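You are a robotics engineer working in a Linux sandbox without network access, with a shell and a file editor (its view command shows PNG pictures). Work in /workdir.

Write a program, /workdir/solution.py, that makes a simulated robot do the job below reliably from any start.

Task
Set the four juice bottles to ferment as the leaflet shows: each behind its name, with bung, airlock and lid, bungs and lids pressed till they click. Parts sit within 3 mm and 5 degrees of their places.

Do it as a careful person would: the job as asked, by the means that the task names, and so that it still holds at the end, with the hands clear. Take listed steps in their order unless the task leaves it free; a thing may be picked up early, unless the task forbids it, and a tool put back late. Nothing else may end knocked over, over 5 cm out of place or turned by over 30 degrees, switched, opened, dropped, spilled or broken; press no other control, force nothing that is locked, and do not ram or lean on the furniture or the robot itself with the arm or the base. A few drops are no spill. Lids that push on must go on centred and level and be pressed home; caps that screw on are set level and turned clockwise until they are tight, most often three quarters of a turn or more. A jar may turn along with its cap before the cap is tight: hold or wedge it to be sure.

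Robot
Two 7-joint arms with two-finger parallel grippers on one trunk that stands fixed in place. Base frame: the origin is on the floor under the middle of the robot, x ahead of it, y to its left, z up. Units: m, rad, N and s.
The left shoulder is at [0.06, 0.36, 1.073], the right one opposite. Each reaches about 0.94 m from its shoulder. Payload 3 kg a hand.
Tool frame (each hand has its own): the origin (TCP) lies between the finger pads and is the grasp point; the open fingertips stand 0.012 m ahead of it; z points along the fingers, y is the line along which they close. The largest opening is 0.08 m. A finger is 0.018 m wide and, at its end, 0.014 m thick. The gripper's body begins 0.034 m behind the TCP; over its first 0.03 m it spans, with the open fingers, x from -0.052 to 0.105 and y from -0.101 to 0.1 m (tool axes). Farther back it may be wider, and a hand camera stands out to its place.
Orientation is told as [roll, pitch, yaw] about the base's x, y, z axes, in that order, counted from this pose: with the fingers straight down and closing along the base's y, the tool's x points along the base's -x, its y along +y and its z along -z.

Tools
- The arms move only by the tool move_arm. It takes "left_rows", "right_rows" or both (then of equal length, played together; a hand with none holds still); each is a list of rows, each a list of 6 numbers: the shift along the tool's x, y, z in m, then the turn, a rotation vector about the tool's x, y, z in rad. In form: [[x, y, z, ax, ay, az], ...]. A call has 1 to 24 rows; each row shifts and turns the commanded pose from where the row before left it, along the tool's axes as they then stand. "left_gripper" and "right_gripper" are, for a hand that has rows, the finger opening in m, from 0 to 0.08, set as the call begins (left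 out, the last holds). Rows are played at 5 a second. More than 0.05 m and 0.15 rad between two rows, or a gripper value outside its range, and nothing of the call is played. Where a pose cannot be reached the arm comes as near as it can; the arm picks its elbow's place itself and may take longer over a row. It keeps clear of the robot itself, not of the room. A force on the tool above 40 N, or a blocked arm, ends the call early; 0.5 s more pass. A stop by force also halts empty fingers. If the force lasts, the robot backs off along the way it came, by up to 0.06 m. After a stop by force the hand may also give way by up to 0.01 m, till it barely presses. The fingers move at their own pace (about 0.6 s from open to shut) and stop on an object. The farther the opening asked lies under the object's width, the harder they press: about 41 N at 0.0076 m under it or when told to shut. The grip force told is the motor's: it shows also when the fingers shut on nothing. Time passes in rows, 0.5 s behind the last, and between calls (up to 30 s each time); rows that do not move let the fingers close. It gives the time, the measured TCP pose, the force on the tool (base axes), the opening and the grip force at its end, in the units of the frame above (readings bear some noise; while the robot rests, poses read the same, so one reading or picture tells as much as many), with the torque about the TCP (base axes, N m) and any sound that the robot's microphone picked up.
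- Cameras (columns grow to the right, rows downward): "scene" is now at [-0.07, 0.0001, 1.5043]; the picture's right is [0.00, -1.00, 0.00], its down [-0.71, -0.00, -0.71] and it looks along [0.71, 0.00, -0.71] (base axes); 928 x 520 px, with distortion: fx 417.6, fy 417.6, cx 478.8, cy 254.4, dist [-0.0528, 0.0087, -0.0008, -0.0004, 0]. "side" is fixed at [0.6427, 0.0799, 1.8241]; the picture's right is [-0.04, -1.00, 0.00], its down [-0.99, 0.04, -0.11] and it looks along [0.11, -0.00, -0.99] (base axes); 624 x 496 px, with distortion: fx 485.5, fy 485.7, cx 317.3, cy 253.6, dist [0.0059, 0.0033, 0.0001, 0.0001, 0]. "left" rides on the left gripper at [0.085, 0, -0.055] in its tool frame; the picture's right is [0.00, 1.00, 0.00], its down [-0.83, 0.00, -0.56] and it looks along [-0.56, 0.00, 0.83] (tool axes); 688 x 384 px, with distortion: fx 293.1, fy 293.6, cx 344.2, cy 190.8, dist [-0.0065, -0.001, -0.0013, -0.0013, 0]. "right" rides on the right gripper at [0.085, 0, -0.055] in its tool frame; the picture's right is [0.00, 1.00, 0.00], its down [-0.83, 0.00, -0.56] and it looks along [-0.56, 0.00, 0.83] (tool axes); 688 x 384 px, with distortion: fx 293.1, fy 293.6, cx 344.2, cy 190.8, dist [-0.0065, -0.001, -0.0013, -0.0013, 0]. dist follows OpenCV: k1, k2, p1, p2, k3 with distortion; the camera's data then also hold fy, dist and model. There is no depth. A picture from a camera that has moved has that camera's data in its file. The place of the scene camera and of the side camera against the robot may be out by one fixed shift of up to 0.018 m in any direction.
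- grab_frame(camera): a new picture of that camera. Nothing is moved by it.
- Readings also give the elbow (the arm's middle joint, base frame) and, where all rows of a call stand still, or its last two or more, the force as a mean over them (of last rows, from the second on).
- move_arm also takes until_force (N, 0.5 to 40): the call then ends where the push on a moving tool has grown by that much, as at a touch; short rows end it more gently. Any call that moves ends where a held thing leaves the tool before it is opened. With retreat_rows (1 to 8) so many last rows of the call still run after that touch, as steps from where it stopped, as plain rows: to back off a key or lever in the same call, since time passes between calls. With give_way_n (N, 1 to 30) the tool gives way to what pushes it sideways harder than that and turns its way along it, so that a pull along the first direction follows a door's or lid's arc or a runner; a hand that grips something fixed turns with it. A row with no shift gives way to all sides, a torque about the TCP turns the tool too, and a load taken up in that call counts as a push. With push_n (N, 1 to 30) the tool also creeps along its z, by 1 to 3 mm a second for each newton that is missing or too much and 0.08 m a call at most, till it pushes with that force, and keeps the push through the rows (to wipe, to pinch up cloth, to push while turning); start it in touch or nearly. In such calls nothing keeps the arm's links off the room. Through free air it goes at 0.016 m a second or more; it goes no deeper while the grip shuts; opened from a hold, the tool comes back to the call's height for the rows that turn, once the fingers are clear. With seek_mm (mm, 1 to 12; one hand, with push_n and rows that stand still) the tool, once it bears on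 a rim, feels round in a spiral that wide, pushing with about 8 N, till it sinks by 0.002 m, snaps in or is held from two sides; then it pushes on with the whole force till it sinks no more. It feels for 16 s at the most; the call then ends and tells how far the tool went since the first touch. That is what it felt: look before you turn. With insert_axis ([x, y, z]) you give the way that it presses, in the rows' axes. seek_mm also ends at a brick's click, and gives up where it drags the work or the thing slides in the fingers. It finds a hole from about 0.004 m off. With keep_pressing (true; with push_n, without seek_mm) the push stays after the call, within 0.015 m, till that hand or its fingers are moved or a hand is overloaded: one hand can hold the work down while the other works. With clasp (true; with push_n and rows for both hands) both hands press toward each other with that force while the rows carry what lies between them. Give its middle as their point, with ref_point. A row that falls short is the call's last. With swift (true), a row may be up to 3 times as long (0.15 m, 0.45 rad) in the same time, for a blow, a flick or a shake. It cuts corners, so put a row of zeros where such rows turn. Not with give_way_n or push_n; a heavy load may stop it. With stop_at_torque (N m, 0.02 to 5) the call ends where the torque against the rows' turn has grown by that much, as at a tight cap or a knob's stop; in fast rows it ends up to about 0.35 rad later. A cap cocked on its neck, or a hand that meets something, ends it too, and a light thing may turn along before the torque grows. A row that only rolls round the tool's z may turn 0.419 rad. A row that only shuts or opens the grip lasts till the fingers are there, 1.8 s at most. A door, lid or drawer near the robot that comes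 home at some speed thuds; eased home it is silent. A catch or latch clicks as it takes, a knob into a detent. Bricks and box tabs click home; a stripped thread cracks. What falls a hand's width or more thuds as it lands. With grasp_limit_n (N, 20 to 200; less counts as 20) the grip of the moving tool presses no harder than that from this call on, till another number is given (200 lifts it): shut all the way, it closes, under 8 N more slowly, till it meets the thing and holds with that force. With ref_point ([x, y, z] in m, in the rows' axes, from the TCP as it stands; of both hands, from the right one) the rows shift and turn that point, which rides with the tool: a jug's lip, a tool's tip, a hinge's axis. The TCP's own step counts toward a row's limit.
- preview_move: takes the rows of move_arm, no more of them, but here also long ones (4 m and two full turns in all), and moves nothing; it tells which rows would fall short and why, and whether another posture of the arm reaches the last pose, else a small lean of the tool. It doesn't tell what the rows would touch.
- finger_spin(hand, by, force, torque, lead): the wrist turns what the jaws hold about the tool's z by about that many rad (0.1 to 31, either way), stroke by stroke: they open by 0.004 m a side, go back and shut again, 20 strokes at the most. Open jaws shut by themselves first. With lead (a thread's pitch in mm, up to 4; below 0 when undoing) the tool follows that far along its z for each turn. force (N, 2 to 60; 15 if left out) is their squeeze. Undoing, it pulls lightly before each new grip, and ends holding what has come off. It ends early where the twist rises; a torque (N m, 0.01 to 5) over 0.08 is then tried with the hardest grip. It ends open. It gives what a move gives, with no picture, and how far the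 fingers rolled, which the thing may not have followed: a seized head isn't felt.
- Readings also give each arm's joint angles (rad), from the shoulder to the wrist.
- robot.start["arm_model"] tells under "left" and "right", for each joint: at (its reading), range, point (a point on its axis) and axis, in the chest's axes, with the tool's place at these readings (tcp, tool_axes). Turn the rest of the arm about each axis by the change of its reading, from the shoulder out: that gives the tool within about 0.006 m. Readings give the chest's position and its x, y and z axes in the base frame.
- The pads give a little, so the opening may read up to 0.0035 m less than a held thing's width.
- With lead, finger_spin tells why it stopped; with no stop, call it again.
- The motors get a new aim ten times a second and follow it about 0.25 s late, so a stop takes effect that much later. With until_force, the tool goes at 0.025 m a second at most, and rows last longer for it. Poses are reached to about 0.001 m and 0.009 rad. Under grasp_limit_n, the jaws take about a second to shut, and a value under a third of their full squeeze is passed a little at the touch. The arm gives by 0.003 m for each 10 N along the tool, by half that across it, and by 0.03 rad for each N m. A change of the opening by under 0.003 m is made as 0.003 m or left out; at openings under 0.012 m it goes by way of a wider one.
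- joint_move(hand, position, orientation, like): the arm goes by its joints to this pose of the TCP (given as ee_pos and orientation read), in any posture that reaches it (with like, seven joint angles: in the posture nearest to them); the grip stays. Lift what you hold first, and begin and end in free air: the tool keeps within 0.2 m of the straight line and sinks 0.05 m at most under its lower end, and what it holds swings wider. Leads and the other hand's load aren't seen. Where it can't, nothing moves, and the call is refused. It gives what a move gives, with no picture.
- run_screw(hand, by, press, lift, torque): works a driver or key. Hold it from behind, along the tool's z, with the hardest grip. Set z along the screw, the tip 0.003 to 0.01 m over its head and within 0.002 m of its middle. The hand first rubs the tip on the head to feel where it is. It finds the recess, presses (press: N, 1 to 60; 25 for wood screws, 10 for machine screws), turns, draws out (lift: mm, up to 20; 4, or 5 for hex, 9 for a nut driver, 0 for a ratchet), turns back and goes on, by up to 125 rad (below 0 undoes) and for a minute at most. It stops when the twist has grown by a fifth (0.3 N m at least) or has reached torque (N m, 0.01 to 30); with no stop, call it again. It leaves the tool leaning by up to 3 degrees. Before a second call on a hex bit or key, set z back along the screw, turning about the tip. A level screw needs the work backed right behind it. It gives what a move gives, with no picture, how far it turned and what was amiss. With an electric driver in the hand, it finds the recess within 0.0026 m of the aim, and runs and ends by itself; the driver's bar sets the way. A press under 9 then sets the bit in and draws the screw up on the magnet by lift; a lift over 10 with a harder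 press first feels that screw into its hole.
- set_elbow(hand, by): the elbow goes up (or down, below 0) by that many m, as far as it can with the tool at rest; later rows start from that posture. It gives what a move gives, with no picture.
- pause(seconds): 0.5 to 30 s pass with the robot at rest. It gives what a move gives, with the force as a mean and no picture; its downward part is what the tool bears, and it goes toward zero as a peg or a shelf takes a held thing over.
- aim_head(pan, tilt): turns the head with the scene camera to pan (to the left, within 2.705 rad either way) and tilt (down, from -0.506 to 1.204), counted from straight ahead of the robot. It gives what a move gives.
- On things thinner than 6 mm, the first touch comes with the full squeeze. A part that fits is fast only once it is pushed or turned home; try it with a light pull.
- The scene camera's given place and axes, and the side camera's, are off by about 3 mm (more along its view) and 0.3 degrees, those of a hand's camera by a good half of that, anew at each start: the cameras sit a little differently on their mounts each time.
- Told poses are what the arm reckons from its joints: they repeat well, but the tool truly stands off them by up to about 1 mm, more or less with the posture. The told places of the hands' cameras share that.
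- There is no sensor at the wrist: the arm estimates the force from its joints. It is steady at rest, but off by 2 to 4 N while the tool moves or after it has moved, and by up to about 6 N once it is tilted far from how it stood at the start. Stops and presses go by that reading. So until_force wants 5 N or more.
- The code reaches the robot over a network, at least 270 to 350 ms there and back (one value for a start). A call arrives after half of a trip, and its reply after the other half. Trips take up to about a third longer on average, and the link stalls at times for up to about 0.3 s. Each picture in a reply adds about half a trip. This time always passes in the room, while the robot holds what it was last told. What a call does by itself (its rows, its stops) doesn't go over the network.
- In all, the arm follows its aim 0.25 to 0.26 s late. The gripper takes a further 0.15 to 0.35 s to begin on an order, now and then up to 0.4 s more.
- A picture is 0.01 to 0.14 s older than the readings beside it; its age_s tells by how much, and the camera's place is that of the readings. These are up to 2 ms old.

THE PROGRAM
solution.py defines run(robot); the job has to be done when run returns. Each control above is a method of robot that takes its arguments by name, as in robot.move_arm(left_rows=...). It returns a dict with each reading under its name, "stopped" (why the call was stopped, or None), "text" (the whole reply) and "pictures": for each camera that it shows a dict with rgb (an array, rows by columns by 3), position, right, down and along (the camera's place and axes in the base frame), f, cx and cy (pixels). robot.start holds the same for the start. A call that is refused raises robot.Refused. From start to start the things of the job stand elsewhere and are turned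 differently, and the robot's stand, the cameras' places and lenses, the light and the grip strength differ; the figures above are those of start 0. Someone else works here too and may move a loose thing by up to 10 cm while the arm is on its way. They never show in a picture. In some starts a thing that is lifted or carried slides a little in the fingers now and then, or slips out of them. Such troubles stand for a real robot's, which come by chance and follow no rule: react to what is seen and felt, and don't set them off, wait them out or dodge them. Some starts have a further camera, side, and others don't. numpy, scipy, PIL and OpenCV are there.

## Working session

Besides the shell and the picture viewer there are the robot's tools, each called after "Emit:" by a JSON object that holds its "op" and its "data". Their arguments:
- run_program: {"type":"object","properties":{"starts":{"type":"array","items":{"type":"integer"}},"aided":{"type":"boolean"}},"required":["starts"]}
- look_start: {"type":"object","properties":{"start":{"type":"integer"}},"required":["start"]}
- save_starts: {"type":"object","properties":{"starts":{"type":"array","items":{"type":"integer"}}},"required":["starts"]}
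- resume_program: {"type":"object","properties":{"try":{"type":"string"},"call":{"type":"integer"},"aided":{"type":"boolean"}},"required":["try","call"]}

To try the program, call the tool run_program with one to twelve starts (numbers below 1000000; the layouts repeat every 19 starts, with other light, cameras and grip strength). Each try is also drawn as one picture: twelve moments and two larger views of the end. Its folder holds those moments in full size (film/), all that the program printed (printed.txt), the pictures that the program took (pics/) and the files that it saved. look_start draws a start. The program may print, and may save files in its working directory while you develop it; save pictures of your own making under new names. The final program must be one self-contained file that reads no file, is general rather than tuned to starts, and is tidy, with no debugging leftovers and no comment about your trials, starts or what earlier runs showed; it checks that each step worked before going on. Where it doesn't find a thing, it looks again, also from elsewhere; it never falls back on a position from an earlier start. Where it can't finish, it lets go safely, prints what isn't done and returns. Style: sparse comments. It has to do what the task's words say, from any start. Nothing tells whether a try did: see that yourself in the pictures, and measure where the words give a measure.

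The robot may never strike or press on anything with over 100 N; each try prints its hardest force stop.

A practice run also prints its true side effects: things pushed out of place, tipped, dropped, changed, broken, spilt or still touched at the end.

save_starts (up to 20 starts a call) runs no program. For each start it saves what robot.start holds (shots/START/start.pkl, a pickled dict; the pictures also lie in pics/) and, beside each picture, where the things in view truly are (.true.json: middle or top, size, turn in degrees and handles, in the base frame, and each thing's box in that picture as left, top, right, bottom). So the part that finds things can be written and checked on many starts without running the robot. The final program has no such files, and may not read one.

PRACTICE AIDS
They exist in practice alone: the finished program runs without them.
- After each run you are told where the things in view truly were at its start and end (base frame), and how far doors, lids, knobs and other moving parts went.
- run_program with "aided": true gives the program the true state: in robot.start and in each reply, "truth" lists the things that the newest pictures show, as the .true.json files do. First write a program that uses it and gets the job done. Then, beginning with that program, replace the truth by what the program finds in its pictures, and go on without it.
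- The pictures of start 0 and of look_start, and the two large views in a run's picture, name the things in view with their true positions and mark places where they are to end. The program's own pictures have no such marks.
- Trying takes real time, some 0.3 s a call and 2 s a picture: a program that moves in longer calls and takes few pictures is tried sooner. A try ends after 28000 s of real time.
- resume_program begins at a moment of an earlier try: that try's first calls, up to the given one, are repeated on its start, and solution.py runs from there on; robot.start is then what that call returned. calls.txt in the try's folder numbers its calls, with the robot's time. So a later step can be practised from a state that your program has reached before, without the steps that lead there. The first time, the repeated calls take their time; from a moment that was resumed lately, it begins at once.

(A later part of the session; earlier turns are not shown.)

```bash
cd /workdir; cat src/c_plan.py
```

```text
# ---------------------------------------------------------------- planning

def box_points(xs, ys, zs, step=0.011):
    ticks = [np.linspace(a, b, int(np.ceil((b - a) / step)) + 1) for a, b in (xs, ys, zs)]
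    grid = np.stack(np.meshgrid(*ticks, indexing='ij'), -1)
    shell = np.ones(grid.shape[:3], bool)
    shell[1:-1, 1:-1, :-1] = False
    shell[1:-1, 1:-1, -1] = True
    return grid[shell]


def hand_points(opening):
    fingers = [(x, side * (opening / 2 + share * np.interp(-z, (-.012, .034), (.014, .026))), z)
               for x in (-.009, 0, .009) for side in (-1, 1) for share in (0, .5, 1)
               for z in np.linspace(.012, -.034, 7)]
    camera = box_points((.03, .105), (-.022, .022), (-.08, -.04))
    camera[:, 2] = np.minimum(camera[:, 2], .046 - camera[:, 0])
    turn = np.linspace(0, 2 * np.pi, 20, endpoint=False)
    flange = [(.052 * np.cos(a), .052 * np.sin(a), z) for a in turn for z in (-.1, -.13, -.16, -.2)]
    return np.vstack([fingers, camera, flange,
                      box_points((-.021, .021), (-.103, .103), (-.05, -.034)),
                      box_points((-.032, .032), (-.103, .103), (-.09, -.065), 0.016),
                      box_points((-.052, -.02), (-.02, .02), (-.09, -.043))])


def shoulder(hand):
    return np.array([0.06, 0.36 * SIDES[hand], 1.073])


def posture(hand, p, axes):
    """Wrist place, its distance from the shoulder, wrist bend, forearm roll and hand roll, elbow up."""
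    upper, fore, origin, z = 0.3266, 0.3928, shoulder(hand), axes[..., 2]
    back = unit(origin - p)
    for _ in range(5):
        back = unit(back - dot(back, z)[..., None] * z)
        wrist = p - 0.207 * z + 0.088 * back
        span = np.linalg.norm(wrist - origin, axis=-1)
        out = unit((wrist - origin) * (1, 1, 0))
        cosine = np.clip((span ** 2 + fore ** 2 - upper ** 2) / (2 * span * fore), -1, 1)
        pitch = (np.arcsin((wrist - origin)[..., 2] / span) - np.arccos(cosine) - 0.211)[..., None]
        forearm = np.cos(pitch) * out + np.sin(pitch) * UP
        offset, back = back, -forearm
    bend = np.arccos(np.clip(dot(forearm, z), -1, 1))
    twist = np.arctan2(dot(z, np.cross(UP, out)), dot(z, np.sin(pitch) * out - np.cos(pitch) * UP))
    roll = SIDES[hand] * np.arctan2(dot(np.cross(axes[..., 0], offset), z), dot(offset, axes[..., 0]))
    return wrist, span, bend, twist, (roll + 1.25 * np.pi) % (2 * np.pi) - 1.25 * np.pi


MAX_SPAN = 0.704


def strain(hand, p, axes):
    """How awkward a pose is for the arm; infinite where it is out of reach."""
    _, span, bend, twist, roll = posture(hand, p, axes)
    cost = (np.maximum(span - 0.67, 0) / 0.025) ** 2 + (np.maximum(0.7 - bend, 0) / 0.25) ** 2
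    cost += 0.1 * roll ** 2 + 0.3 * twist ** 2
    fine = (span < MAX_SPAN) & (bend > 0.3) & (np.abs(twist) < 2.3) & (np.abs(roll + np.pi / 4) < 2.72)
    return np.where(fine, cost, np.inf)


def unwound(hand, p, heading):
    """The value of a heading that lies within the wrist's turning range."""
    reach = p - shoulder(hand)
    middle = np.arctan2(reach[1], reach[0]) - SIDES[hand] * np.pi / 4
    return middle + (heading - middle + np.pi) % (2 * np.pi) - np.pi


class Relief:
    """Height map of everything on the table."""
    CELL, CORNER, SHAPE = 0.002, np.array([0.3, -0.8]), (460, 800)

    def __init__(self, world, without=()):
        self.top = np.full(self.SHAPE, TABLE, np.float32)
        self.grown = {}
        if world.clutter is not None:
            self.top = np.maximum(self.top, world.clutter)
        if world.stand:
            corners = world.stand.point(*(STAND_HALF * [(1, 1), (1, -1), (-1, -1), (-1, 1)]).T, 0)
            cv2.fillConvexPoly(self.top, self.cells(corners)[:, ::-1].astype(np.int32), STAND_TOP)
        for thing in world.things:
            if thing not in without:
                self.add(thing)

    def cells(self, points):
        index = np.rint((points[..., :2] - self.CORNER) / self.CELL).astype(int)
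        return np.clip(index, 0, np.array(self.SHAPE) - 1)

    def add(self, thing):
        low, high = self.cells(thing.middle - 0.1), self.cells(thing.middle + 0.1)
        x, y = (np.mgrid[low[0]:high[0], low[1]:high[1]].T * self.CELL + self.CORNER).T
        patch = self.top[low[0]:high[0], low[1]:high[1]]
        for h in np.linspace(0, thing.kind.height, 20):
            c, r = thing.at(h), thing.kind.radius(h)
            inside = np.hypot(x - c[0], y - c[1]) < r
            patch[inside] = np.maximum(patch[inside], c[2] + r * np.hypot(*thing.axis[:2]))

    def height(self, points, margin):
        if margin not in self.grown:
            size = 2 * round(margin / self.CELL) + 1
            self.grown[margin] = cv2.dilate(self.top, cv2.getStructuringElement(cv2.MORPH_ELLIPSE, (size, size)))
        index = self.cells(points)
        return self.grown[margin][index[..., 0], index[..., 1]]

    def gap(self, hand, p, axes, body, margin):
        """Free height under the hand and its load, with everything widened by margin."""
        points = p[..., None, :] + body @ np.swapaxes(axes, -1, -2)
        wrist = posture(hand, p, axes)[0]
        under_wrist = wrist[..., 2] - 0.075 - self.height(wrist, 0.05)
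        return np.minimum((points[..., 2] - self.height(points, margin)).min(-1), under_wrist)

    def crowding(self, hand, p, axes, body):
        cost = np.where(self.gap(hand, p, axes, body, 0.002) < 0.001, np.inf, 0)
        for margin, weight in ((0.004, 6), (0.008, 2), (0.014, 0.5)):
            cost += weight * (self.gap(hand, p, axes, body, margin) < 0.001)
        return cost

    def hidden(self, eye, target):
        share = np.linspace(0.08, 1, 24)[:, None]
        ray = target[..., None, :] + share * (eye - target)[..., None, :]
        return (ray[..., 2] < self.height(ray, 0.008)).any(-1)


HEADINGS = np.radians(np.arange(-180, 180, 10.0))


def opening_for(kind):
    return kind.width + (0.022 if kind is BOTTLE else 0.014)


def viewpoint(p, heading, tilt, target, rise, angle):
    """A place above p from which the target lies at this angle from the fingers' direction."""
    ahead = level_dir(heading)
    eye = p + tool_axes(heading, tilt) @ CAMERA + rise * UP
    shift = dot(target - eye, ahead) - (eye - target)[..., 2] * np.tan(np.minimum(angle + tilt, 1.2))
    return p + rise * UP + np.clip(shift, -0.035, 0.035)[..., None] * ahead


def grasp_options(thing, upright_tilt):
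    """Grasp poses that leave the thing upright at this tilt of the hand, and what each costs."""
    kind = thing.kind
    if thing.upright:
        height = min(kind.grip + tip_drop(upright_tilt), 0.058 if kind is AIRLOCK else 1)
        p = np.tile(thing.base + height * UP, (len(HEADINGS), 1))
        return Pose(p, HEADINGS, upright_tilt), 0
    tilt = upright_tilt - np.pi / 2 + np.arcsin(thing.axis[2])
    along, depth = np.array([(a, d) for a in ((.058, .064, .069) if kind is AIRLOCK else (.021,))
                             for d in (.011, .008, .005)]).T
    p = thing.at(along[:, None]) + (tip_drop(tilt) - depth)[:, None] * UP
    heading = np.full(len(p), np.arctan2(thing.axis[1], thing.axis[0]))
    return Pose(p, heading, tilt), 300 * (.011 - depth) + 150 * (along - along.min())


def grasp_view(thing, grasp, rise=0.075):
    return Pose(viewpoint(grasp.p, grasp.heading, grasp.tilt, thing.at(0.6 * thing.kind.height), rise, 0.55),
                grasp.heading, grasp.tilt)


def seat_view(kind, goal, seat, rise=0.04):
    rise += kind.mouth - kind.seat
    if kind is BOTTLE:
        return goal.moved((rise - 0.015) * UP)
    target = seat + (kind.mouth - kind.seat) * UP
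    return Pose(viewpoint(goal.p, goal.heading, goal.tilt, target, rise, 0.35), goal.heading, goal.tilt)


def hold_at(thing, grasp):
    axes = grasp.axes
    axis = thing.axis @ axes
    return Hold(thing, (thing.base - grasp.p) @ axes * (1, 0, 1), np.arctan2(-axis[0], -axis[2]))


def best_grasp(relief, hand, thing, upright_tilt):
    grasp, cost = grasp_options(thing, upright_tilt)
    view = grasp_view(thing, grasp)
    cost += strain(hand, grasp.p, grasp.axes) + 0.3 * strain(hand, view.p, view.axes)
    best = np.inf, None, None
    if np.isfinite(cost).any():
        cost += 1.5 * relief.hidden(view.p + view.axes @ CAMERA, thing.middle + 0 * view.p)
        for opening, extra in ((opening_for(thing.kind), 0), (thing.kind.width + 0.008, 3)):
            body = hand_points(opening)
            total = cost + extra + relief.crowding(hand, grasp.p, grasp.axes, body)
            total[relief.gap(hand, view.p, view.axes, body, 0.008) < 0.005] = np.inf
            i = np.argmin(total)
            if total[i] < best[0]:
                best = total[i], Pose(grasp.p[i], grasp.heading[i], grasp.tilt), opening
            if best[0] < cost.min() + 3:
                break
    return best


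def best_goal(relief, hand, hold, seat):
    """The cheapest pose that puts the held part on its seat."""
    kind = hold.thing.kind
    goal = hold.pose(seat, HEADINGS)
    view, body = seat_view(kind, goal, seat), hand_points(opening_for(kind))
    cost = strain(hand, goal.p, goal.axes) + 0.3 * strain(hand, view.p, view.axes)
    if np.isfinite(cost).any():
        cost += relief.crowding(hand, goal.p, goal.axes, body)
        cost += np.where(relief.gap(hand, view.p, view.axes, np.vstack([body, hold.points()]), 0.006) < 0.005, np.inf, 0)
        cost += 1.5 * relief.hidden(view.p + view.axes @ CAMERA, seat + (kind.mouth - kind.seat) * UP + 0 * view.p)
    i = np.argmin(cost)
    return cost[i], Pose(goal.p[i], HEADINGS[i], hold.tilt)


def stack_relief(world, slot, thing):
    return Relief(world, [t for t in world.things if t is thing or t.slot == slot])


@dataclass
class Job:
    cost: float
    hand: str
    thing: Thing
    slot: int
    grasp: Pose
    opening: float
    goal: Pose
    final: bool = True


class Planner:
    """Chooses the next part to carry, the hand, the grasp and the slot."""

    def __init__(self, world, kind):
        self.world, self.kind = world, kind
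        self.grasps, self.goals, self.reliefs = {}, {}, {}

    def grasp(self, hand, thing, tilt):
        if thing not in self.reliefs:
            self.reliefs[thing] = (Relief(self.world, [thing]) if thing.slot is None
                                   else stack_relief(self.world, thing.slot, thing))
        if (hand, thing, tilt) not in self.grasps:
            self.grasps[hand, thing, tilt] = best_grasp(self.reliefs[thing], hand, thing, np.radians(tilt))
        return self.grasps[hand, thing, tilt]

    def goal(self, hand, hold, slot):
        source = hold.thing if hold.thing.slot is not None else None
        if (slot, source) not in self.reliefs:
            self.reliefs[slot, source] = stack_relief(self.world, slot, source)
        key = hand, slot, source, round(hold.tilt, 2), tuple(hold.base.round(3))
        if key not in self.goals:
            self.goals[key] = best_goal(self.reliefs[slot, source], hand, hold, self.world.seat(slot, self.kind))
        return self.goals[key]

    def direct(self, thing, slot):
        best = None
        for hand in SIDES:
            for tilt in (0, -10, 10, -20, 20, -30, 30) if thing.upright else (45, 40, 50, 35, 55, 60, 65):
                cost = 1.5 * thing.tries + (0.002 * tilt ** 2 + 0.02 * max(tilt, 0) if thing.upright else 0)
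                if best and cost >= best.cost:
                    continue
                grasp_cost, grasp, opening = self.grasp(hand, thing, tilt)
                if np.isfinite(grasp_cost):
                    goal_cost, goal = self.goal(hand, hold_at(thing, grasp), slot)
                    cost += grasp_cost + goal_cost
                    if cost < (best.cost if best else np.inf):
                        best = Job(cost, hand, thing, slot, grasp, opening, goal)
        return best

    def relay(self, thing, slot, via):
        """First leg of a carry that no single arm can make: the part rests in another slot between."""
        resting = Thing(self.kind, self.world.seat(via, self.kind), slot=via)
        first, second = self.direct(thing, via), self.direct(resting, slot)
        if first and second:
            first.cost += second.cost + 8
            first.final = False
            return first

    def next_job(self):
        world, kind = self.world, self.kind
        level = LEVELS.index(kind)
        parts = [t for t in world.things if t.kind is kind and not t.home and t.tries < 6 and graspable(t)]
        free = [s for s in range(4) if not world.stacked(s, kind)
                and (level == 0 or getattr(world.stacked(s, LEVELS[level - 1]), 'home', False))]
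        choices, lying = [], []
        for slot in free:
            fitting = [t for t in parts if kind is not BOTTLE or t.juice == world.stand.names[slot]]
            jobs = [job for job in (self.direct(t, slot) for t in fitting) if job]
            lying += [job for job in jobs if not job.thing.upright]
            if min((job.cost for job in jobs), default=np.inf) > 10:
                relays = (self.relay(t, slot, via) for t in fitting if t.slot is None for via in free if via != slot)
                jobs += [job for job in relays if job]
            if jobs:
                choices.append(min(jobs, key=lambda job: job.cost - 20 * (job.thing.slot is not None)))
        resting = [job for job in choices if job.thing.slot is not None]
        relays = [job for job in choices if not job.final]
        if resting or relays:
            return max(resting or relays, key=lambda job: job.cost)
        if lying and min(job.cost for job in lying) < 12:
            return min(lying, key=lambda job: job.cost)
        return max(choices, key=lambda job: job.cost, default=None)


def graspable(thing):
    return thing.upright or (abs(thing.axis[2]) < 0.4 and thing.kind in (AIRLOCK, BUNG))


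def lookout(eyes, target):
    """The hand and pose that put a camera at one of these places with the target well in view."""
    heading, tilt, index = (a.ravel() for a in np.meshgrid(HEADINGS, np.radians([0, -10, -20, -30]), range(len(eyes))))
    axes, eye = tool_axes(heading, tilt), np.asarray(eyes)[index]
    p, way = eye - axes @ CAMERA, np.einsum('ni,nij->nj', unit(target - eye), axes)
    askew = (np.arctan2(-way[:, 0], way[:, 2]) - 0.5) ** 2 + 0.5 * way[:, 1] ** 2
    costs = {hand: strain(hand, p, axes) + 25 * askew + 0.3 * index for hand in SIDES}
    hand = min(costs, key=lambda hand: costs[hand].min())
    i = costs[hand].argmin()
    if not np.isfinite(costs[hand][i]):
        raise Trouble('no hand can look there')
    return hand, Pose(p[i], heading[i], tilt[i])


def route(relief, hand, start, goal, body):
    """Waypoints from start to goal: straight up, across as low as is safe, straight down."""
    turn = unwound(hand, start.p, start.heading), unwound(hand, goal.p, goal.heading)
    steps = max(np.linalg.norm(goal.p - start.p) / 0.012, abs(turn[1] - turn[0]) / 0.07, abs(goal.tilt - start.tilt) / 0.07)
    share = np.linspace(0, 1, int(steps) + 3)
    heading, tilt = turn[0] + share * (turn[1] - turn[0]), start.tilt + share * (goal.tilt - start.tilt)
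    axes = tool_axes(heading, tilt)
    p = start.p + share[:, None] * (goal.p - start.p)
    for _ in range(6):
        floor = p[:, 2] - relief.gap(hand, p, axes, body, 0.016) + 0.016
        floor[[0, -1]] = np.maximum(floor[[0, -1]], (start.p[2], goal.p[2]))
        p[:, 2] = upper_hull(floor)
        excess = np.maximum(posture(hand, p, axes)[1] - MAX_SPAN, 0)
        if excess[1:-1].max() < 0.001:
            break
        p[1:-1] += unit((shoulder(hand) - p) * (1, 1, 0))[1:-1] * (1.2 * excess[1:-1, None])
    return [Pose(*values) for values in zip(p, heading, tilt)]


def upper_hull(values):
    kept = []
    for i, v in enumerate(values):
        while len(kept) > 1 and (values[kept[-1]] - values[kept[-2]]) * (i - kept[-2]) <= (v - values[kept[-2]]) * (kept[-1] - kept[-2]):
            kept.pop()
        kept.append(i)
    return np.interp(np.arange(len(values)), kept, values[kept])
```

```bash
cd /workdir; cat src/d_arm.py src/e_task.py src/z_aided.py
```

```text
# ---------------------------------------------------------------- arms

class Arm:
    """Keeps track of the commanded pose, since rows are steps from it."""

    def __init__(self, robot, hand):
        self.robot, self.hand = robot, hand
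        self.read(robot.start)
        self.resync()

    def read(self, reply):
        hand = self.hand
        self.p = np.array(reply[hand + '_ee_pos'])
        self.axes = Rotation.from_euler('xyz', reply[hand + '_orientation']).as_matrix() * (-1, 1, -1)
        self.force = np.array(reply.get(hand + '_mean force') or reply[hand + '_ft_force'])
        self.width = reply[hand + '_grip_width']
        self.stopped = reply['stopped']
        self.short = 'out of reach' in reply['text']
        self.clicked = 'snap' in str(reply.get('heard')) or 'click' in str(reply.get('heard'))

    def resync(self):
        self.aim_p, self.aim_axes = self.p, self.axes

    @property
    def pose(self):
        x, y, z = self.aim_axes.T
        ahead = np.cross(y, UP)
        return Pose(self.aim_p, np.arctan2(ahead[1], ahead[0]), np.arctan2(-x[2], -z[2]))

    def steps_to(self, pose, step):
        turn = Rotation.from_matrix(self.aim_axes.T @ pose.axes).as_rotvec()
        return max(np.linalg.norm(pose.p - self.aim_p) / step, np.linalg.norm(turn) / 0.14), turn

    def rows(self, pose, step=0.045):
        count, turn = self.steps_to(pose, step)
        count = max(1, int(np.ceil(count - 1e-6)))
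        rows, shift = [], (pose.p - self.aim_p) / count
        for _ in range(count):
            rows.append([*map(float, shift @ self.aim_axes), *map(float, turn / count)])
            self.aim_axes = self.aim_axes @ Rotation.from_rotvec(turn / count).as_matrix()
        self.aim_p, self.aim_axes = pose.p, pose.axes
        return rows

    def play(self, rows, opening=None, **options):
        if opening is not None:
            options[self.hand + '_gripper'] = float(opening)
        for i in range(0, len(rows), 24):
            self.read(self.robot.move_arm(**{self.hand + '_rows': rows[i:i + 24]}, **options))
            if self.stopped or self.short:
                break
        if self.short or (self.stopped and 'as much as was asked' not in self.stopped):
            self.resync()
            raise Trouble(self.stopped or 'a pose was out of reach')

    def move(self, pose, step=0.045, opening=None):
        self.play(self.rows(pose, step) + still(2), opening)

    def follow(self, path, goal, opening=None):
        rows = self.rows(path[0])
        rows += still(1) if np.abs(rows).max() > 0.004 else []
        for pose, after in zip(path[1:], path[2:] + [None]):
            if after is None or self.steps_to(after, 0.045)[0] > 1:
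                rows += self.rows(pose)
        if path[-1].p[2] > goal.p[2] + 0.001:
            rows += still(1)
        self.play(rows + self.rows(goal) + still(2), opening)
        if np.linalg.norm(self.p - goal.p) > 0.003:
            self.resync()
            self.move(goal)

    def feel(self, goal, force, slow=0.006):
        """Goes to goal until something is touched, slowly on the last stretch; true at a touch."""
        start, way = self.aim_p, unit(goal.p - self.aim_p)
        rows = self.rows(goal.moved(-slow * way), 0.005) if dot(goal.p - start, way) > slow else []
        self.play(rows + self.rows(goal, 0.0016), until_force=force)
        if self.stopped:
            self.aim_p = start + dot(self.p - start, way) * way
        return bool(self.stopped)

    def close(self, squeeze):
        self.play(still(8), 0.0, grasp_limit_n=squeeze)

    def open(self, opening):
        self.play(still(4), opening)

    def raise_elbow(self):
        self.read(self.robot.set_elbow(hand=self.hand, by=0.3))
        self.resync()


def still(count):
    return [[0.0] * 6] * count


# ---------------------------------------------------------------- the job

class Worker:
    def __init__(self, robot):
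        self.arms = {hand: Arm(robot, hand) for hand in SIDES}
        self.eyes = Eyes(robot)
        self.world = World()

    def travel(self, arm, goal, opening=None, hold=None):
        body = hand_points(max(arm.width, opening or 0))
        if hold:
            body = np.vstack([body, hold.points()])
        relief = Relief(self.world, [hold.thing] if hold else [])
        for last in (False, True):
            try:
                return arm.follow(route(relief, arm.hand, arm.pose, goal, body), goal, opening)
            except Trouble:
                if last or arm.stopped:
                    raise
                arm.raise_elbow()

    def park(self, arm):
        spot = Pose(np.array([0.45, 0.52 * SIDES[arm.hand], 1.06]), 0.0, 0.0)
        if np.linalg.norm(arm.p - spot.p) > 0.01:
            self.travel(arm, spot)

    def take_turn(self, hand):
        for other in self.arms.values():
            if other.hand != hand:
                self.park(other)
        return self.arms[hand]

    def survey(self):
        views = []
        for hand, side in SIDES.items():
            arm = self.take_turn(hand)
            for x, y, tilt in ((0.62, 0.36, -15), (0.62, 0.08, -15), (0.72, 0.22, -25)):
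                self.travel(arm, Pose(np.array([x, y * side, 1.05]), 0.0, np.radians(tilt)), 0.08)
                views.append(self.eyes.look(arm, 'survey'))
        self.eyes.chart(self.world, views)

    def read_names(self):
        stand = self.world.stand
        for side in (1, -1):
            eyes = [stand.point(along, side * away, 1.08) for away in (0.19, 0.16, 0.13, 0.11) for along in (0, 0.06, -0.06)]
            hand, pose = lookout(eyes, stand.point(0, side * STAND_HALF[1], STAND_TOP))
            arm = self.take_turn(hand)
            self.travel(arm, pose, 0.08)
            self.eyes.look(arm, 'names', side=side)

    def pick(self, arm, job):
        thing, grasp, opening = job.thing, job.grasp, job.opening
        kind = thing.kind
        for _ in range(1):
            self.travel(arm, grasp_view(thing, grasp), opening)
            before = thing.middle
            if not self.eyes.locate(arm, self.world, thing):
                raise Trouble(f'the {kind.name} is not where it was')
            if np.linalg.norm(thing.middle - before) < 0.008 or getattr(thing, 'guess', 0):
                grasp = self.regrasp(arm, job, grasp, before)
                break
            raise Trouble(f'the {kind.name} has moved')
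        clear = Relief(World(things=[thing])).top.max() + 0.008 + tip_drop(grasp.tilt) - grasp.p[2]
        rows = arm.rows(grasp.moved((arm.aim_p[2] - grasp.p[2]) * UP)) + arm.rows(grasp.moved(clear * UP))
        arm.play(rows + still(2))
        before = thing.middle
        if not self.eyes.locate(arm, self.world, thing, 'near') or np.linalg.norm(thing.middle - before) > 0.004:
            raise Trouble(f'the {kind.name} has moved')
        error = (arm.p - arm.aim_p) * (1, 1, 0)
        arm.aim_p = arm.aim_p + error
        arm.play(arm.rows(grasp.moved(clear * UP)))
        if arm.feel(grasp, 7):
            if arm.p[2] > grasp.p[2] + 0.006:
                raise Trouble('the fingers met something')
            arm.move(arm.pose.moved(0.001 * UP))
        arm.close(kind.squeeze)
        if not (0.019 if kind is BUNG else kind.width - 0.004) < arm.width < kind.width + 0.003:
            raise Trouble(f'the {kind.name} was missed')
        hold = hold_at(thing, Pose(arm.p, grasp.heading, grasp.tilt))
        arm.move(arm.pose.moved(0.05 * UP), 0.02)
        self.eyes.inspect(arm, hold, 'lifted')
        thing.slot = None
        return hold

    def regrasp(self, arm, job, grasp, before):
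        return grasp.moved(job.thing.middle - before)

    def place(self, arm, hold, job):
        world, thing, slot = self.world, hold.thing, job.slot
        kind = thing.kind
        for _ in range(3):
            seat = world.seat(slot, kind)
            cost, goal = best_goal(stack_relief(world, slot, thing), arm.hand, hold, seat)
            if not np.isfinite(cost):
                raise Trouble('the place cannot be reached')
            self.travel(arm, seat_view(kind, goal, seat), hold=hold)
            self.eyes.inspect(arm, hold, 'hover', world, slot)
            if np.linalg.norm(world.seat(slot, kind) - seat) < 0.008:
                break
        seat = world.seat(slot, kind)
        goal = hold.pose(seat, goal.heading)
        over = goal.moved((kind.mouth - kind.seat + 0.008) * UP)
        arm.play(arm.rows(over.moved((arm.aim_p[2] - over.p[2]) * UP)) + arm.rows(over) + still(2))
        self.eyes.inspect(arm, hold, 'over', world, slot)
        arm.aim_p = arm.aim_p + (arm.p - arm.aim_p) * (1, 1, 0)
        arm.play(arm.rows(over))
        arm.feel(goal.moved(-0.004 * UP), 8, 0.012 if kind is not BUNG else 0.02)
        left = arm.p[2] - goal.p[2]
        note('seated', kind.name, 'left %.1f' % (1000 * left))
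        if left > 0.005:
            raise Trouble(f'the {kind.name} did not go in')
        if job.final and kind.clicks:
            if not self.press(arm):
                note('NO CLICK')
        arm.open(opening_for(kind))
        thing.base, thing.axis, thing.slot, thing.home = seat, UP.copy(), slot, job.final
        view = grasp_view(thing, goal, 0.06)
        arm.play(arm.rows(goal.moved(0.06 * UP), 0.03) + arm.rows(view) + still(2))
        self.eyes.locate(arm, world, thing, 'after')

    def press(self, arm):
        """Pushes down by steps until the click, then takes the push off again."""
        start, top, clicked = arm.pose, arm.p[2], arm.clicked
        arm.play(still(2), 0.0, grasp_limit_n=45)
        rest = arm.force[2]
        for depth in np.arange(0.010, 0.032, 0.004):
            if clicked or arm.force[2] - rest > 31 or arm.force[2] > 33:
                break
            arm.play(arm.rows(start.moved(-depth * UP), 0.002) + still(2))
            clicked = arm.clicked
        note('press', 'clicked' if clicked else 'silent', 'F', (arm.force - (0, 0, rest)).round(1), 'sank %.1f' % (1000 * (top - arm.p[2])))
        arm.move(start.moved((arm.p[2] - start.p[2]) * UP), 0.004)
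        return clicked

    def work(self):
        self.survey()
        self.read_names()
        for kind in LEVELS:
            for _ in range(14):
                job = Planner(self.world, kind).next_job()
                if not job:
                    break
                note('JOB', kind.name, job.hand, job.slot, job.final, 'cost %.1f' % job.cost, job.grasp.p, 'tilt %.0f %.0f' % (np.degrees(job.grasp.tilt), np.degrees(job.goal.tilt)), 'head %.0f %.0f' % (np.degrees(job.grasp.heading), np.degrees(job.goal.heading)))
                arm = self.take_turn(job.hand)
                try:
                    self.place(arm, self.pick(arm, job), job)
                except Trouble as trouble:
                    note('TROUBLE', trouble)
                    self.eyes.look(arm, 'trouble')
                    job.thing.tries += 1
                    arm.open(opening_for(kind))
                    arm.move(arm.pose.moved(0.04 * UP))
                    self.survey()
        for arm in self.arms.values():
            self.park(arm)


def run(robot):
    Worker(robot).work()

import pickle, time, copy, traceback
np.set_printoptions(precision=4, suppress=True, linewidth=200)
LOG = []
STATE = {'n': 0, 'clock': 0, 'truth': {}}


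def note(*a):
    print('[%d %.0fs]' % (STATE['n'], STATE['clock']), *a)


class Spy:
    def __init__(s, robot):
        s._r = robot; s.start = robot.start; s.Refused = robot.Refused

    def __getattr__(s, name):
        f = getattr(s._r, name)

        def call(**k):
            STATE['n'] += 1
            r = f(**k)
            STATE['clock'] = r.get('clock', STATE['clock'])
            if r.get('stopped') and 'as much as' not in r['stopped'] or 'out of reach' in r['text']:
                note('!!', name, r['stopped'], [x for x in r if 'reach' in x], [r[h + '_joint angles'] for h in SIDES if h + '_rows' in k])
            if r.get('heard') and set(r['heard'].split(', ')) != {'snap'}:
                note('heard', r['heard'])
            LOG.append(dict(n=STATE['n'], call=name, args={a: (len(b) if 'rows' in a and a != 'retreat_rows' else b) for a, b in k.items()},
                            reply={a: b for a, b in r.items() if a not in ('pictures', 'text')}))
            return r
        return call


def kind_of(n):
    return BOTTLE if 'bottle' in n else LID if 'lid' in n else BUNG if 'bung' in n else AIRLOCK


def plain(t):
    return dict(kind=t.kind.name, base=t.base.copy(), axis=t.axis.copy(), juice=t.juice, slot=t.slot, home=t.home)


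class Eyes:
    def __init__(s, robot):
        s.robot = robot

    def look(s, arm, tag, **ctx):
        r = s.robot.grab_frame(camera=arm.hand)
        LOG[-1].update(tag=tag, hand=arm.hand, p=arm.p, axes=arm.axes, width=arm.width, **ctx)
        s.pic = r['pictures'][arm.hand]
        return r['truth']

    def thing(s, t, old=None):
        k, c, a = kind_of(t['name']), np.array(t['centre']), UP.copy()
        if t['tilt'] > 45:
            a = level_dir(np.radians(t['yaw'] + 90))
            if old is not None and not old.upright:
                a = a * np.sign(dot(a, old.axis))
            elif c[2] > 0.74 and a[1] < 0 or c[2] < 0.74 and dot(a, c - s.board) < 0:
                a = -a
        if t['tilt'] > 135:
            a = -UP
        return Thing(k, c - a * k.height / 2, a, t['name'].split()[0] if k is BOTTLE else None)

    def chart(s, world, views):
        found = []
        for v in views + [s.robot.grab_frame(camera='scene')['truth']]:
            for t in v:
                if 'stand' in t['name']:
                    world.stand = Stand(np.array(t['centre'][:2]), np.radians(t['yaw']), JUICES)
                elif not any(np.linalg.norm(np.array(t['centre']) - u['centre']) < .005 for u in found):
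                    found.append(t)
        s.board = np.mean([t['centre'] for t in found if kind_of(t['name']) is AIRLOCK], 0)
        old = world.things
        world.things = [s.thing(t) for t in found]
        lids = sorted([t for t in world.things if t.kind is LID], key=lambda t: t.base[0])
        if len(lids) == 3:
            note('GUESSED LID')
            g = [o for o in old if getattr(o, 'guess', 0)]
            world.things.append(g[0] if g else Thing(LID, lids[2].base + (lids[2].base - lids[0].base) / 2))
            world.things[-1].guess = 1
        for t in list(world.things):
            for o in old:
                if o.kind is t.kind and np.linalg.norm(o.middle - t.middle) < .01:
                    t.tries, t.home = o.tries, o.home
            for slot in range(4):
                if np.linalg.norm(t.base - world.stand.point(SLOTS[slot], 0, t.kind.seat)) < .008:
                    t.slot = slot
            if t.slot is None:
                t.home = False
                if t.kind is AIRLOCK and t.upright and not old:
                    world.things.append(Thing(SOCKET, np.r_[t.base[:2], BOARD]))
            if not t.upright:
                note('not upright', plain(t))
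        world.things += [t for t in old if t.kind is SOCKET]

    def nearest(s, truth, kind, at, juice=None):
        c = [t for t in truth if 'stand' not in t['name'] and kind_of(t['name']) is kind and (not juice or juice in t['name'])]
        t = min(c, key=lambda t: np.linalg.norm(t['centre'] - at), default=None)
        return t, (np.linalg.norm(t['centre'] - at) if t else 9)

    def locate(s, arm, world, thing, tag='far'):
        truth = s.look(arm, tag, thing=plain(thing), things=[plain(t) for t in world.things])
        t, d = s.nearest(truth, thing.kind, thing.middle, thing.juice)
        if d > .015 and thing.kind is LID and getattr(thing, 'guess', 0):
            if tag == 'far' and thing.slot is None:
                pic = s.pic
                g = np.mgrid[-.05:.05:.001, -.05:.05:.001].T
                P = np.concatenate([g + thing.base[:2], np.full(g.shape[:2] + (1,), .741)], -1) - pic['position']
                q = P @ np.array([pic['right'], pic['down'], pic['along']]).T
                im = cv2.remap(np.ascontiguousarray(pic['rgb'][..., 2]), *[(pic['f'] * q[..., i] / q[..., 2] + pic[c]).astype('f4') for i, c in enumerate(('cx', 'cy'))], 1).astype('f4')
                k = np.hypot(*np.mgrid[-22:23, -22:23]); k = ((k < 18.5) - 1.5 * ((k >= 18.5) & (k < 21))).astype('f4')
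                sc = cv2.filter2D(im, -1, k) - 1e6 * (np.hypot(*g.T).T > .028)
                thing.base = thing.base + np.r_[g[np.unravel_index(sc.argmax(), sc.shape)], 0]
            return True
        if d > .003:
            note('OFF', tag, thing.kind.name, thing.middle, t and (t['centre'], t['tilt']))
        if d > .03:
            return False
        new = s.thing(t, thing)
        thing.base, thing.axis = new.base, new.axis
        return True

    def inspect(s, arm, hold, tag, world=None, slot=None):
        thing = hold.thing
        truth = s.look(arm, tag, thing=plain(thing), hold=(hold.base.copy(), hold.tilt), slot=slot, things=world and [plain(t) for t in world.things])
        mid = arm.p + arm.axes @ (hold.base + hold.axis * thing.kind.height / 2)
        t, d = s.nearest(truth, thing.kind, mid, thing.juice)
        if d < .03:
            off = (t['centre'] - mid) @ arm.axes
            tilt = np.degrees(np.arccos(np.clip((arm.axes @ hold.axis)[2], -1, 1)))
            if d > .002 or abs(tilt - t['tilt']) > 1.6:
                note('SLID', tag, thing.kind.name, 'tool mm', (1000 * off).round(1), 'tilt', t['tilt'], 'expected %.0f' % tilt, 'width', arm.width)
                hold.base = hold.base + off * (1, 0, 1)
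        elif not getattr(thing, 'guess', 0):
            note('not seen in hand', tag, arm.width, t and (t['centre'], t['tilt']))
        if world:
            before = world.seat(slot, thing.kind)
            for t in truth:
                if 'stand' in t['name']:
                    world.stand = Stand(np.array(t['centre'][:2]), np.radians(t['yaw']), JUICES)
            if thing.kind is not BOTTLE:
                under = world.stacked(slot, LEVELS[LEVELS.index(thing.kind) - 1])
                t, d = s.nearest(truth, under.kind, under.middle)
                if d < .04:
                    under.base = s.thing(t).base
            d = np.linalg.norm(world.seat(slot, thing.kind) - before)
            if d > .002:
                note('SEAT MOVED', tag, 1000 * d)


def run(robot):
    t0 = time.time()
    try:
        Worker(Spy(robot)).work()
    except Exception:
        print(traceback.format_exc())
    pickle.dump(LOG, open('log.pkl', 'wb'))
    note('end, real %.0f s' % (time.time() - t0))
```

```bash
cd /workdir; cat dev/core.py dev/data.py dev/t7.py dev/t2.py dev/t4.py dev/t_plan.py dev/lg.py
```

```text
import sys,time; sys.path.insert(0,'/workdir/dev')
for f_ in ('a_base','b_vision','b2_chart','c_plan'): exec(compile(open(f'/workdir/src/{f_}.py').read(),f_,'exec'))
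from data import load,picture,montage,lab
import json,glob,pickle,types
np.set_printoptions(precision=2,suppress=True,linewidth=220)
RUNS=['008_start13','009_start31','009_start45','009_start57','009_start87']
def kind_of(n): return BOTTLE if 'bottle' in n else LID if 'lid' in n else BUNG if 'bung' in n else AIRLOCK
KIND={k.name:k for k in LEVELS+(SOCKET,)}
def from_truth(truth):
    out=[];stand=None
    for t in truth:
        if 'stand' in t['name']: stand=Stand(np.array(t['centre'][:2]),np.radians(t['yaw'])); continue
        k=kind_of(t['name']); c=np.array(t['centre']); a=UP.copy() if t['tilt']<45 else level_dir(np.radians(t['yaw']+90))
        th=Thing(k,c-a*k.height/2,a,t['name'].split()[0] if k is BOTTLE else None); th.tilt=t['tilt']; out.append(th)
    return out,stand
def arm_of(e): return types.SimpleNamespace(p=e['p'],axes=e['axes'],width=e['width'],hand=e['hand'])
def unplain(d): return Thing(KIND[d['kind']],d['base'].copy(),d['axis'].copy(),d['juice'],d['slot'],d['home'])
class Run:
    def __init__(s,run):
        s.name=run; s.L,G=load(run); s.G=[e for e in G if e.get('hand')]; s.cams={}
        for e in s.G:
            if e['hand'] not in s.cams:
                c=s.cams[e['hand']]=Camera(picture(e),arm_of(e)); c.calibrate(s.view(e)); assert c.calibrated
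    def view(s,e,hold=None):
        v=View(picture(e),s.cams[e['hand']],arm_of(e),hold); v.e=e; return v
def draw(v,models,solids=(),Z=1,im=None,col=(0,0,255)):
    if im is None:
        p=picture(v.e); K=np.array([[p['f'],0,p['cx']-.5],[0,p['fy'],p['cy']-.5],[0,0,1]])
        im=cv2.resize(cv2.undistort(p['rgb'][...,::-1].copy(),K,np.array(p['dist'],float)),None,fx=Z,fy=Z,interpolation=cv2.INTER_CUBIC)
    for m in models:
        for _,P,n,l,_ in sightings(m,[v],[s for s in solids if s is not m]):
            for q in (v.project(P)+.5)*Z-.5: cv2.circle(im,(int(round(q[0])),int(round(q[1]))),1 if Z>1.2 else 0,col,-1)
    return im
import pickle,glob,os,json,cv2,numpy as np
def load(run):
    d=glob.glob(f'/workdir/runs/{run}*')[0]; L=pickle.load(open(d+'/log.pkl','rb'))
    F=sorted((f for f in glob.glob(d+'/pics/*.png') if not os.path.basename(f).startswith('000')),key=lambda f:int(os.path.basename(f).split('_')[0]))
    G=[e for e in L if e['call']=='grab_frame']
    assert len(F)==len(G),(len(F),len(G))
    for e,f in zip(G,F):
        assert f.endswith(e['args']['camera']+'.png'); e['file']=f; e['run']=os.path.basename(d)
    return L,G
def picture(e):
    j=json.load(open(e['file'][:-4]+'.json')); j['rgb']=cv2.imread(e['file'])[...,::-1].copy(); return j
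def montage(ims,out,cols=2,sc=1):
    ims=[cv2.resize(i,None,fx=sc,fy=sc,interpolation=cv2.INTER_CUBIC if sc>1 else cv2.INTER_AREA) if sc!=1 else i for i in ims]
    ims=[i if i.shape==ims[0].shape else cv2.resize(i,ims[0].shape[1::-1]) for i in ims]
    while len(ims)%cols: ims.append(ims[0]*0)
    cv2.imwrite(out,np.vstack([np.hstack(ims[i:i+cols]) for i in range(0,len(ims),cols)]))
def lab(im,t,y=16):
    im=np.ascontiguousarray(im); cv2.putText(im,t,(4,y),0,.5,(0,0,0),3); cv2.putText(im,t,(4,y),0,.5,(0,255,255),1); return im
if __name__=='__main__':
    import sys
    out,cols,sc=sys.argv[1],int(sys.argv[2]),float(sys.argv[3]); ims=[]
    for a in sys.argv[4:]:
        run,ns=a.split(':'); G=load(run)[1]
        for n in ns.split(','):
            for e in G:
                if (str(e['n'])==n) or e.get('tag')==n or ('-' in n and int(n.split('-')[0])<=e['n']<=int(n.split('-')[1])):
                    ims.append(lab(cv2.imread(e['file']),'%s %d %s'%(e['run'],e['n'],e.get('tag'))))
    montage(ims,out,cols,sc)
exec(open('/workdir/dev/core.py').read())
_id=identify
def identify(kind,spot,views,world):
    t=time.time(); m=_id(kind,spot,views,world)
    LOGS.append('%s%s e%.2f f%.2f s%.1f z%.1f'%(kind.name[:3],'+' if plausible(m) else '-',m.edge,m.fill,m.shown,m.model.axis[2])); return m
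ims=[]
for run in RUNS:
    r=Run(run); E=[e for e in r.G if e['tag']=='survey'][:6]; V=[r.view(e) for e in E]; w=World(); LOGS=[]
    t0=time.time(); find(BOTTLE,V,w,4); name_bottles(V,w); t1=time.time(); w.stand=find_stand(V,w); t2=time.time()
    find(AIRLOCK,V,w,4); w.things+=[Thing(SOCKET,np.r_[t.base[:2],BOARD]) for t in w.things if t.kind is AIRLOCK and t.upright]
    find(BUNG,V,w,4); find(LID,V,w,4); find(SOCKET,V,w,4-sum(t.kind is SOCKET for t in w.things)); t3=time.time(); w.clutter,w.bare=map_ground(V,w)
    print(run,'t %.1f %.1f %.1f %.1f'%(t1-t0,t2-t1,t3-t2,time.time()-t3)); print('  ',' | '.join(LOGS))
    T=[];st=None
    for e in E:
        a,b=from_truth(e['reply']['truth']); T+=a; st=st or b
    print('   stand',1000*(w.stand.centre-st.centre),(np.degrees(w.stand.yaw-st.yaw)+90)%180-90)
    for k in LEVELS+(SOCKET,):
        o=[]
        for t in w.things:
            if t.kind is k:
                tr=min([x for x in T if x.kind is k],key=lambda x:np.linalg.norm(x.middle-t.middle),default=t); d=1000*(t.middle-tr.middle)
                o.append((str(d.round(1)) if np.linalg.norm(d)<20 and tr is not t else 'at'+str((1000*t.base).round()))+('' if t.upright else ' axis'+str(t.axis))+(' WRONG' if t.juice!=tr.juice else ''))
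        print('  ',k.name,*o)
    for e in r.G:
        if e['tag']=='names':
            v=r.view(e); side=np.sign(((v.eye[:2]-w.stand.centre)@w.stand.axes.T)[1]); print('   names',side,read_plates(v,w,side),'true yaw flip',round(np.cos(w.stand.yaw-st.yaw)))
    top=Relief(w).top; im=cv2.applyColorMap((np.clip((top-TABLE)/.28,0,1)**.4*255).astype('u1'),cv2.COLORMAP_INFERNO); im[(w.bare>0)&(top<=np.float32(TABLE))]=(60,120,60); ims.append(lab(im,run))
montage(ims,'/workdir/dev/a.png',2)
exec(open('/workdir/dev/core.py').read())
rng=np.random.default_rng(0); R={}; bad=[]
XY=np.eye(3)[:2]
def truth_world(e):
    T,st=from_truth(e['reply']['truth']); S=T+[st]*bool(st)
    S+=[unplain(t) for t in e.get('things') or [] if t['kind']=='socket']
    return T,st,S
for run in RUNS:
    r=Run(run)
    for e in r.G:
        if e['tag'] not in('far','near','after','hover','over'): continue
        T,st,S=truth_world(e); th=unplain(e['thing']); hold=None
        if e['tag'] in('hover','over'):
            hold=Hold(th,*e['hold']); h=hold.placed(e['p'],e['axes'])
            S=[s for s in S if not(isinstance(s,Thing) and s.kind is th.kind and np.linalg.norm(s.middle-h.middle)<.02)]
            if th.kind is BOTTLE: tr=st
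            else:
                u=[unplain(t) for t in e['things'] if t['slot']==e['slot'] and t['kind']==LEVELS[LEVELS.index(th.kind)-1].name][0]
                tr=min([t for t in T if t.kind is u.kind],key=lambda t:np.linalg.norm(t.middle-u.middle),default=None)
                if tr is not None and np.linalg.norm(tr.middle-u.middle)>.01: tr=None
        else:
            tr=min([t for t in T if t.kind is th.kind],key=lambda t:np.linalg.norm(t.middle-th.middle),default=None)
            if tr is not None and (np.linalg.norm(tr.middle-th.middle)>.02 or not tr.upright): tr=None
        if tr is None: continue
        v=r.view(e,hold); S=[s for s in S if s is not tr]
        t0=time.time()
        m=fit([tr.moved(np.r_[rng.uniform(-.007,.007,2),0])],[v],S,grid(XY,.015,.001),freedoms(XY,.01,[UP] if tr is st else []))
        t0=time.time()-t0
        d=1000*(m.model.middle-tr.middle); y=e['axes'][:,1]; d=np.array([d@np.cross(y,UP),d@y])
        a=rng.uniform(0,6.3); far=tr.moved(.04*level_dir(a))
        neg=fit([far],[v],S,grid(XY,.015,.001),freedoms(XY,.01)) if not any(t is not tr and t.kind is getattr(tr,'kind',0) and np.linalg.norm(t.middle-far.middle)<.025 for t in T) else Match(None,0,0,0)
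        key=(e['tag'],'stand' if tr is st else tr.kind.name)
        R.setdefault(key,[]).append([*d,m.edge,m.fill,m.shown,neg.edge,neg.fill,t0,m.score,neg.score])
        if np.linalg.norm(d)>1.8: print(run,e['n'],key,d,'%.2f %.2f %.2f'%(m.edge,m.fill,m.shown)); bad.append(lab(draw(v,[m.model],S),f'{run} {e["n"]}'))
for k,a in sorted(R.items()):
    a=np.array(a); print('%-6s %-8s'%k,len(a),'err',a[:,:2].mean(0),a[:,:2].std(0),'edge %.2f/%.2f fill %.2f/%.2f shown %.2f score %.2f| neg edge %.2f fill %.2f score %.2f t %.2f'%(a[:,2].min(),np.median(a[:,2]),a[:,3].min(),np.median(a[:,3]),a[:,4].min(),a[:,8].min(),a[:,5].max(),a[:,6].max(),a[:,9].max(),a[:,7].mean()))
if bad: montage(bad[:12],'/workdir/dev/a.png',3,.9)
exec(open('/workdir/dev/core.py').read())
rng=np.random.default_rng(0); R={}; bad=[]
for run in RUNS:
    r=Run(run)
    for e in r.G:
        if e['tag'] not in('lifted','hover','over'): continue
        th=unplain(e['thing']); hold=Hold(th,*e['hold'],squash=max(0,1-(e['width']+.0015)/.03)*(th.kind is BUNG)); h=hold.placed(e['p'],e['axes']); v=r.view(e)
        y=e['axes'][:,1]; x=np.cross(y,h.axis)
        m=fit([h],[v],[],grid([x,h.axis],.004,.0005),freedoms([x,y,h.axis],(.001,.001,.001),[y],.015))
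        g=m.model; d=1000*(g.base-h.base); d=np.array([d@x,d@y,d@h.axis]); pitch=np.degrees(np.cross(h.axis,g.axis)@y)
        T,_=from_truth(e['reply']['truth']); tr=min([t for t in T if t.kind is th.kind],key=lambda t:np.linalg.norm(t.middle-h.middle),default=None)
        dt=1000*(tr.middle-h.middle) if tr else np.zeros(3); dt=np.array([dt@x,dt@y,dt@h.axis])
        if np.linalg.norm(dt)>15: dt*=0
        R.setdefault((th.kind.name,e['tag']),[]).append([*d,pitch,m.edge,m.fill,m.shown,*dt])
        if np.linalg.norm(d)>2 or m.edge<.25:
            print(run,e['n'],e['tag'],th.kind.name,d,'pitch %.1f edge %.2f fill %.2f'%(pitch,m.edge,m.fill),'truth',dt,'tilt %.0f'%np.degrees(hold.tilt),e['width'])
            bad.append(lab(draw(v,[g],im=draw(v,[h],Z=2,col=(0,255,0)),Z=2)[250:,430:950],f'{run} {e["n"]}'))
for k,a in sorted(R.items()):
    a=np.array(a); print('%-8s %-6s'%k,len(a),'med',np.median(a[:,:4],0),'sd',a[:,:4].std(0),'edge %.2f/%.2f fill %.2f/%.2f shown %.2f'%(a[:,4].min(),np.median(a[:,4]),a[:,5].min(),np.median(a[:,5]),a[:,6].min()),'truth',np.median(a[:,7:],0),a[:,7:].std(0))
if bad: montage(bad[::max(1,len(bad)//16)][:16],'/workdir/dev/a.png',4,.9)
import sys,time; sys.path.insert(0,'/workdir/dev')
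exec(open('/workdir/src/a_base.py').read()+open('/workdir/src/c_plan.py').read())
from truth import things
np.set_printoptions(precision=3,suppress=True,linewidth=200)
def world_of(s):
    w=World(); T=things(s)
    for t in T:
        c=np.array(t['centre']); n=t['name']
        if 'stand' in n: w.stand=Stand(c[:2],np.radians(t['yaw']),JUICES); continue
        k=BOTTLE if 'bottle' in n else LID if 'lid' in n else BUNG if 'bung' in n else AIRLOCK
        a=UP.copy()
        if t['tilt']>45:
            a=level_dir(np.radians(t['yaw']+90))
            if (s in (0,1,8,16,18) and a[1]>0) or (s==13 and a[0]>0) or (s==12 and a[1]<0): a=-a
        w.things.append(Thing(k,c-a*k.height/2,a,n.split()[0] if k is BOTTLE else None))
        if k is AIRLOCK and t['tilt']<45: w.things.append(Thing(SOCKET,np.r_[c[:2],BOARD]))
    L=sorted([t for t in w.things if t.kind is LID],key=lambda t:t.base[0])
    if len(L)==3: w.things.append(Thing(LID,L[2].base+(L[2].base-L[0].base)/2))
    return w
if __name__=='__main__':
  for h,p,hd,t in (('left',[.7995,.1004,.9998],-190,-25),('left',[.6498,.1998,1.0003],-60,-20),('right',[.65,-.2,1.],60,-20),('right',[.5997,-.2994,1.0],90,0)):
    print(posture(h,np.array(p),tool_axes(np.radians(hd),np.radians(t))))
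  for s in map(int,sys.argv[1:]):
    w=world_of(s); print('layout',s); t0=time.time()
    for k in LEVELS:
        out=[]
        while True:
            j=Planner(w,k).next_job()
            if not j: break
            out.append('%s%d%s c%.1f t%.0f h%.0f>%.0f'%(j.hand[0],j.slot,('' if j.final else '*')+('' if j.thing.upright else 'LY'),j.cost,np.degrees(j.goal.tilt),np.degrees(j.grasp.heading),np.degrees(j.goal.heading)))
            j.thing.base=w.seat(j.slot,k); j.thing.axis=UP.copy(); j.thing.slot=j.slot; j.thing.home=j.final
        print('  ',k.name,' | '.join(out),'' if sum(t.home for t in w.things if t.kind is k)==4 else 'INCOMPLETE')
    print('  time %.1f'%(time.time()-t0))
import pickle,sys,numpy as np,glob
np.set_printoptions(precision=4,suppress=True,linewidth=220)
d=glob.glob(f'/workdir/runs/{sys.argv[1]}*')[0]; L=pickle.load(open(d+'/log.pkl','rb')); a,b=map(int,sys.argv[2:4])
for e in L:
    if a<=e['n']<=b:
        r=e['reply']; A=e['args']
        if e['call']=='grab_frame':
            s=''
            if 'thing' in e and 'truth' in r:
                k=e['thing']['kind']; c=[t for t in r['truth'] if (k in t['name'].split()[-1])]
                if c: t=min(c,key=lambda t:np.linalg.norm(t['centre']-e['p'])); s=(t['centre'],t['tilt'],t['yaw'])
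            print(e['n'],'   pic',e.get('tag'),s); continue
        h='left' if 'left_rows' in A or A.get('hand')=='left' else 'right'
        print(e['n'],r['clock'],A,r[h+'_ee_pos'],'F',r.get(h+'_mean force') or r[h+'_ft_force'],'w',r[h+'_grip_width'],r[h+'_finger_force'],r.get('heard') or '',(r['stopped'] or '')[:70])
```

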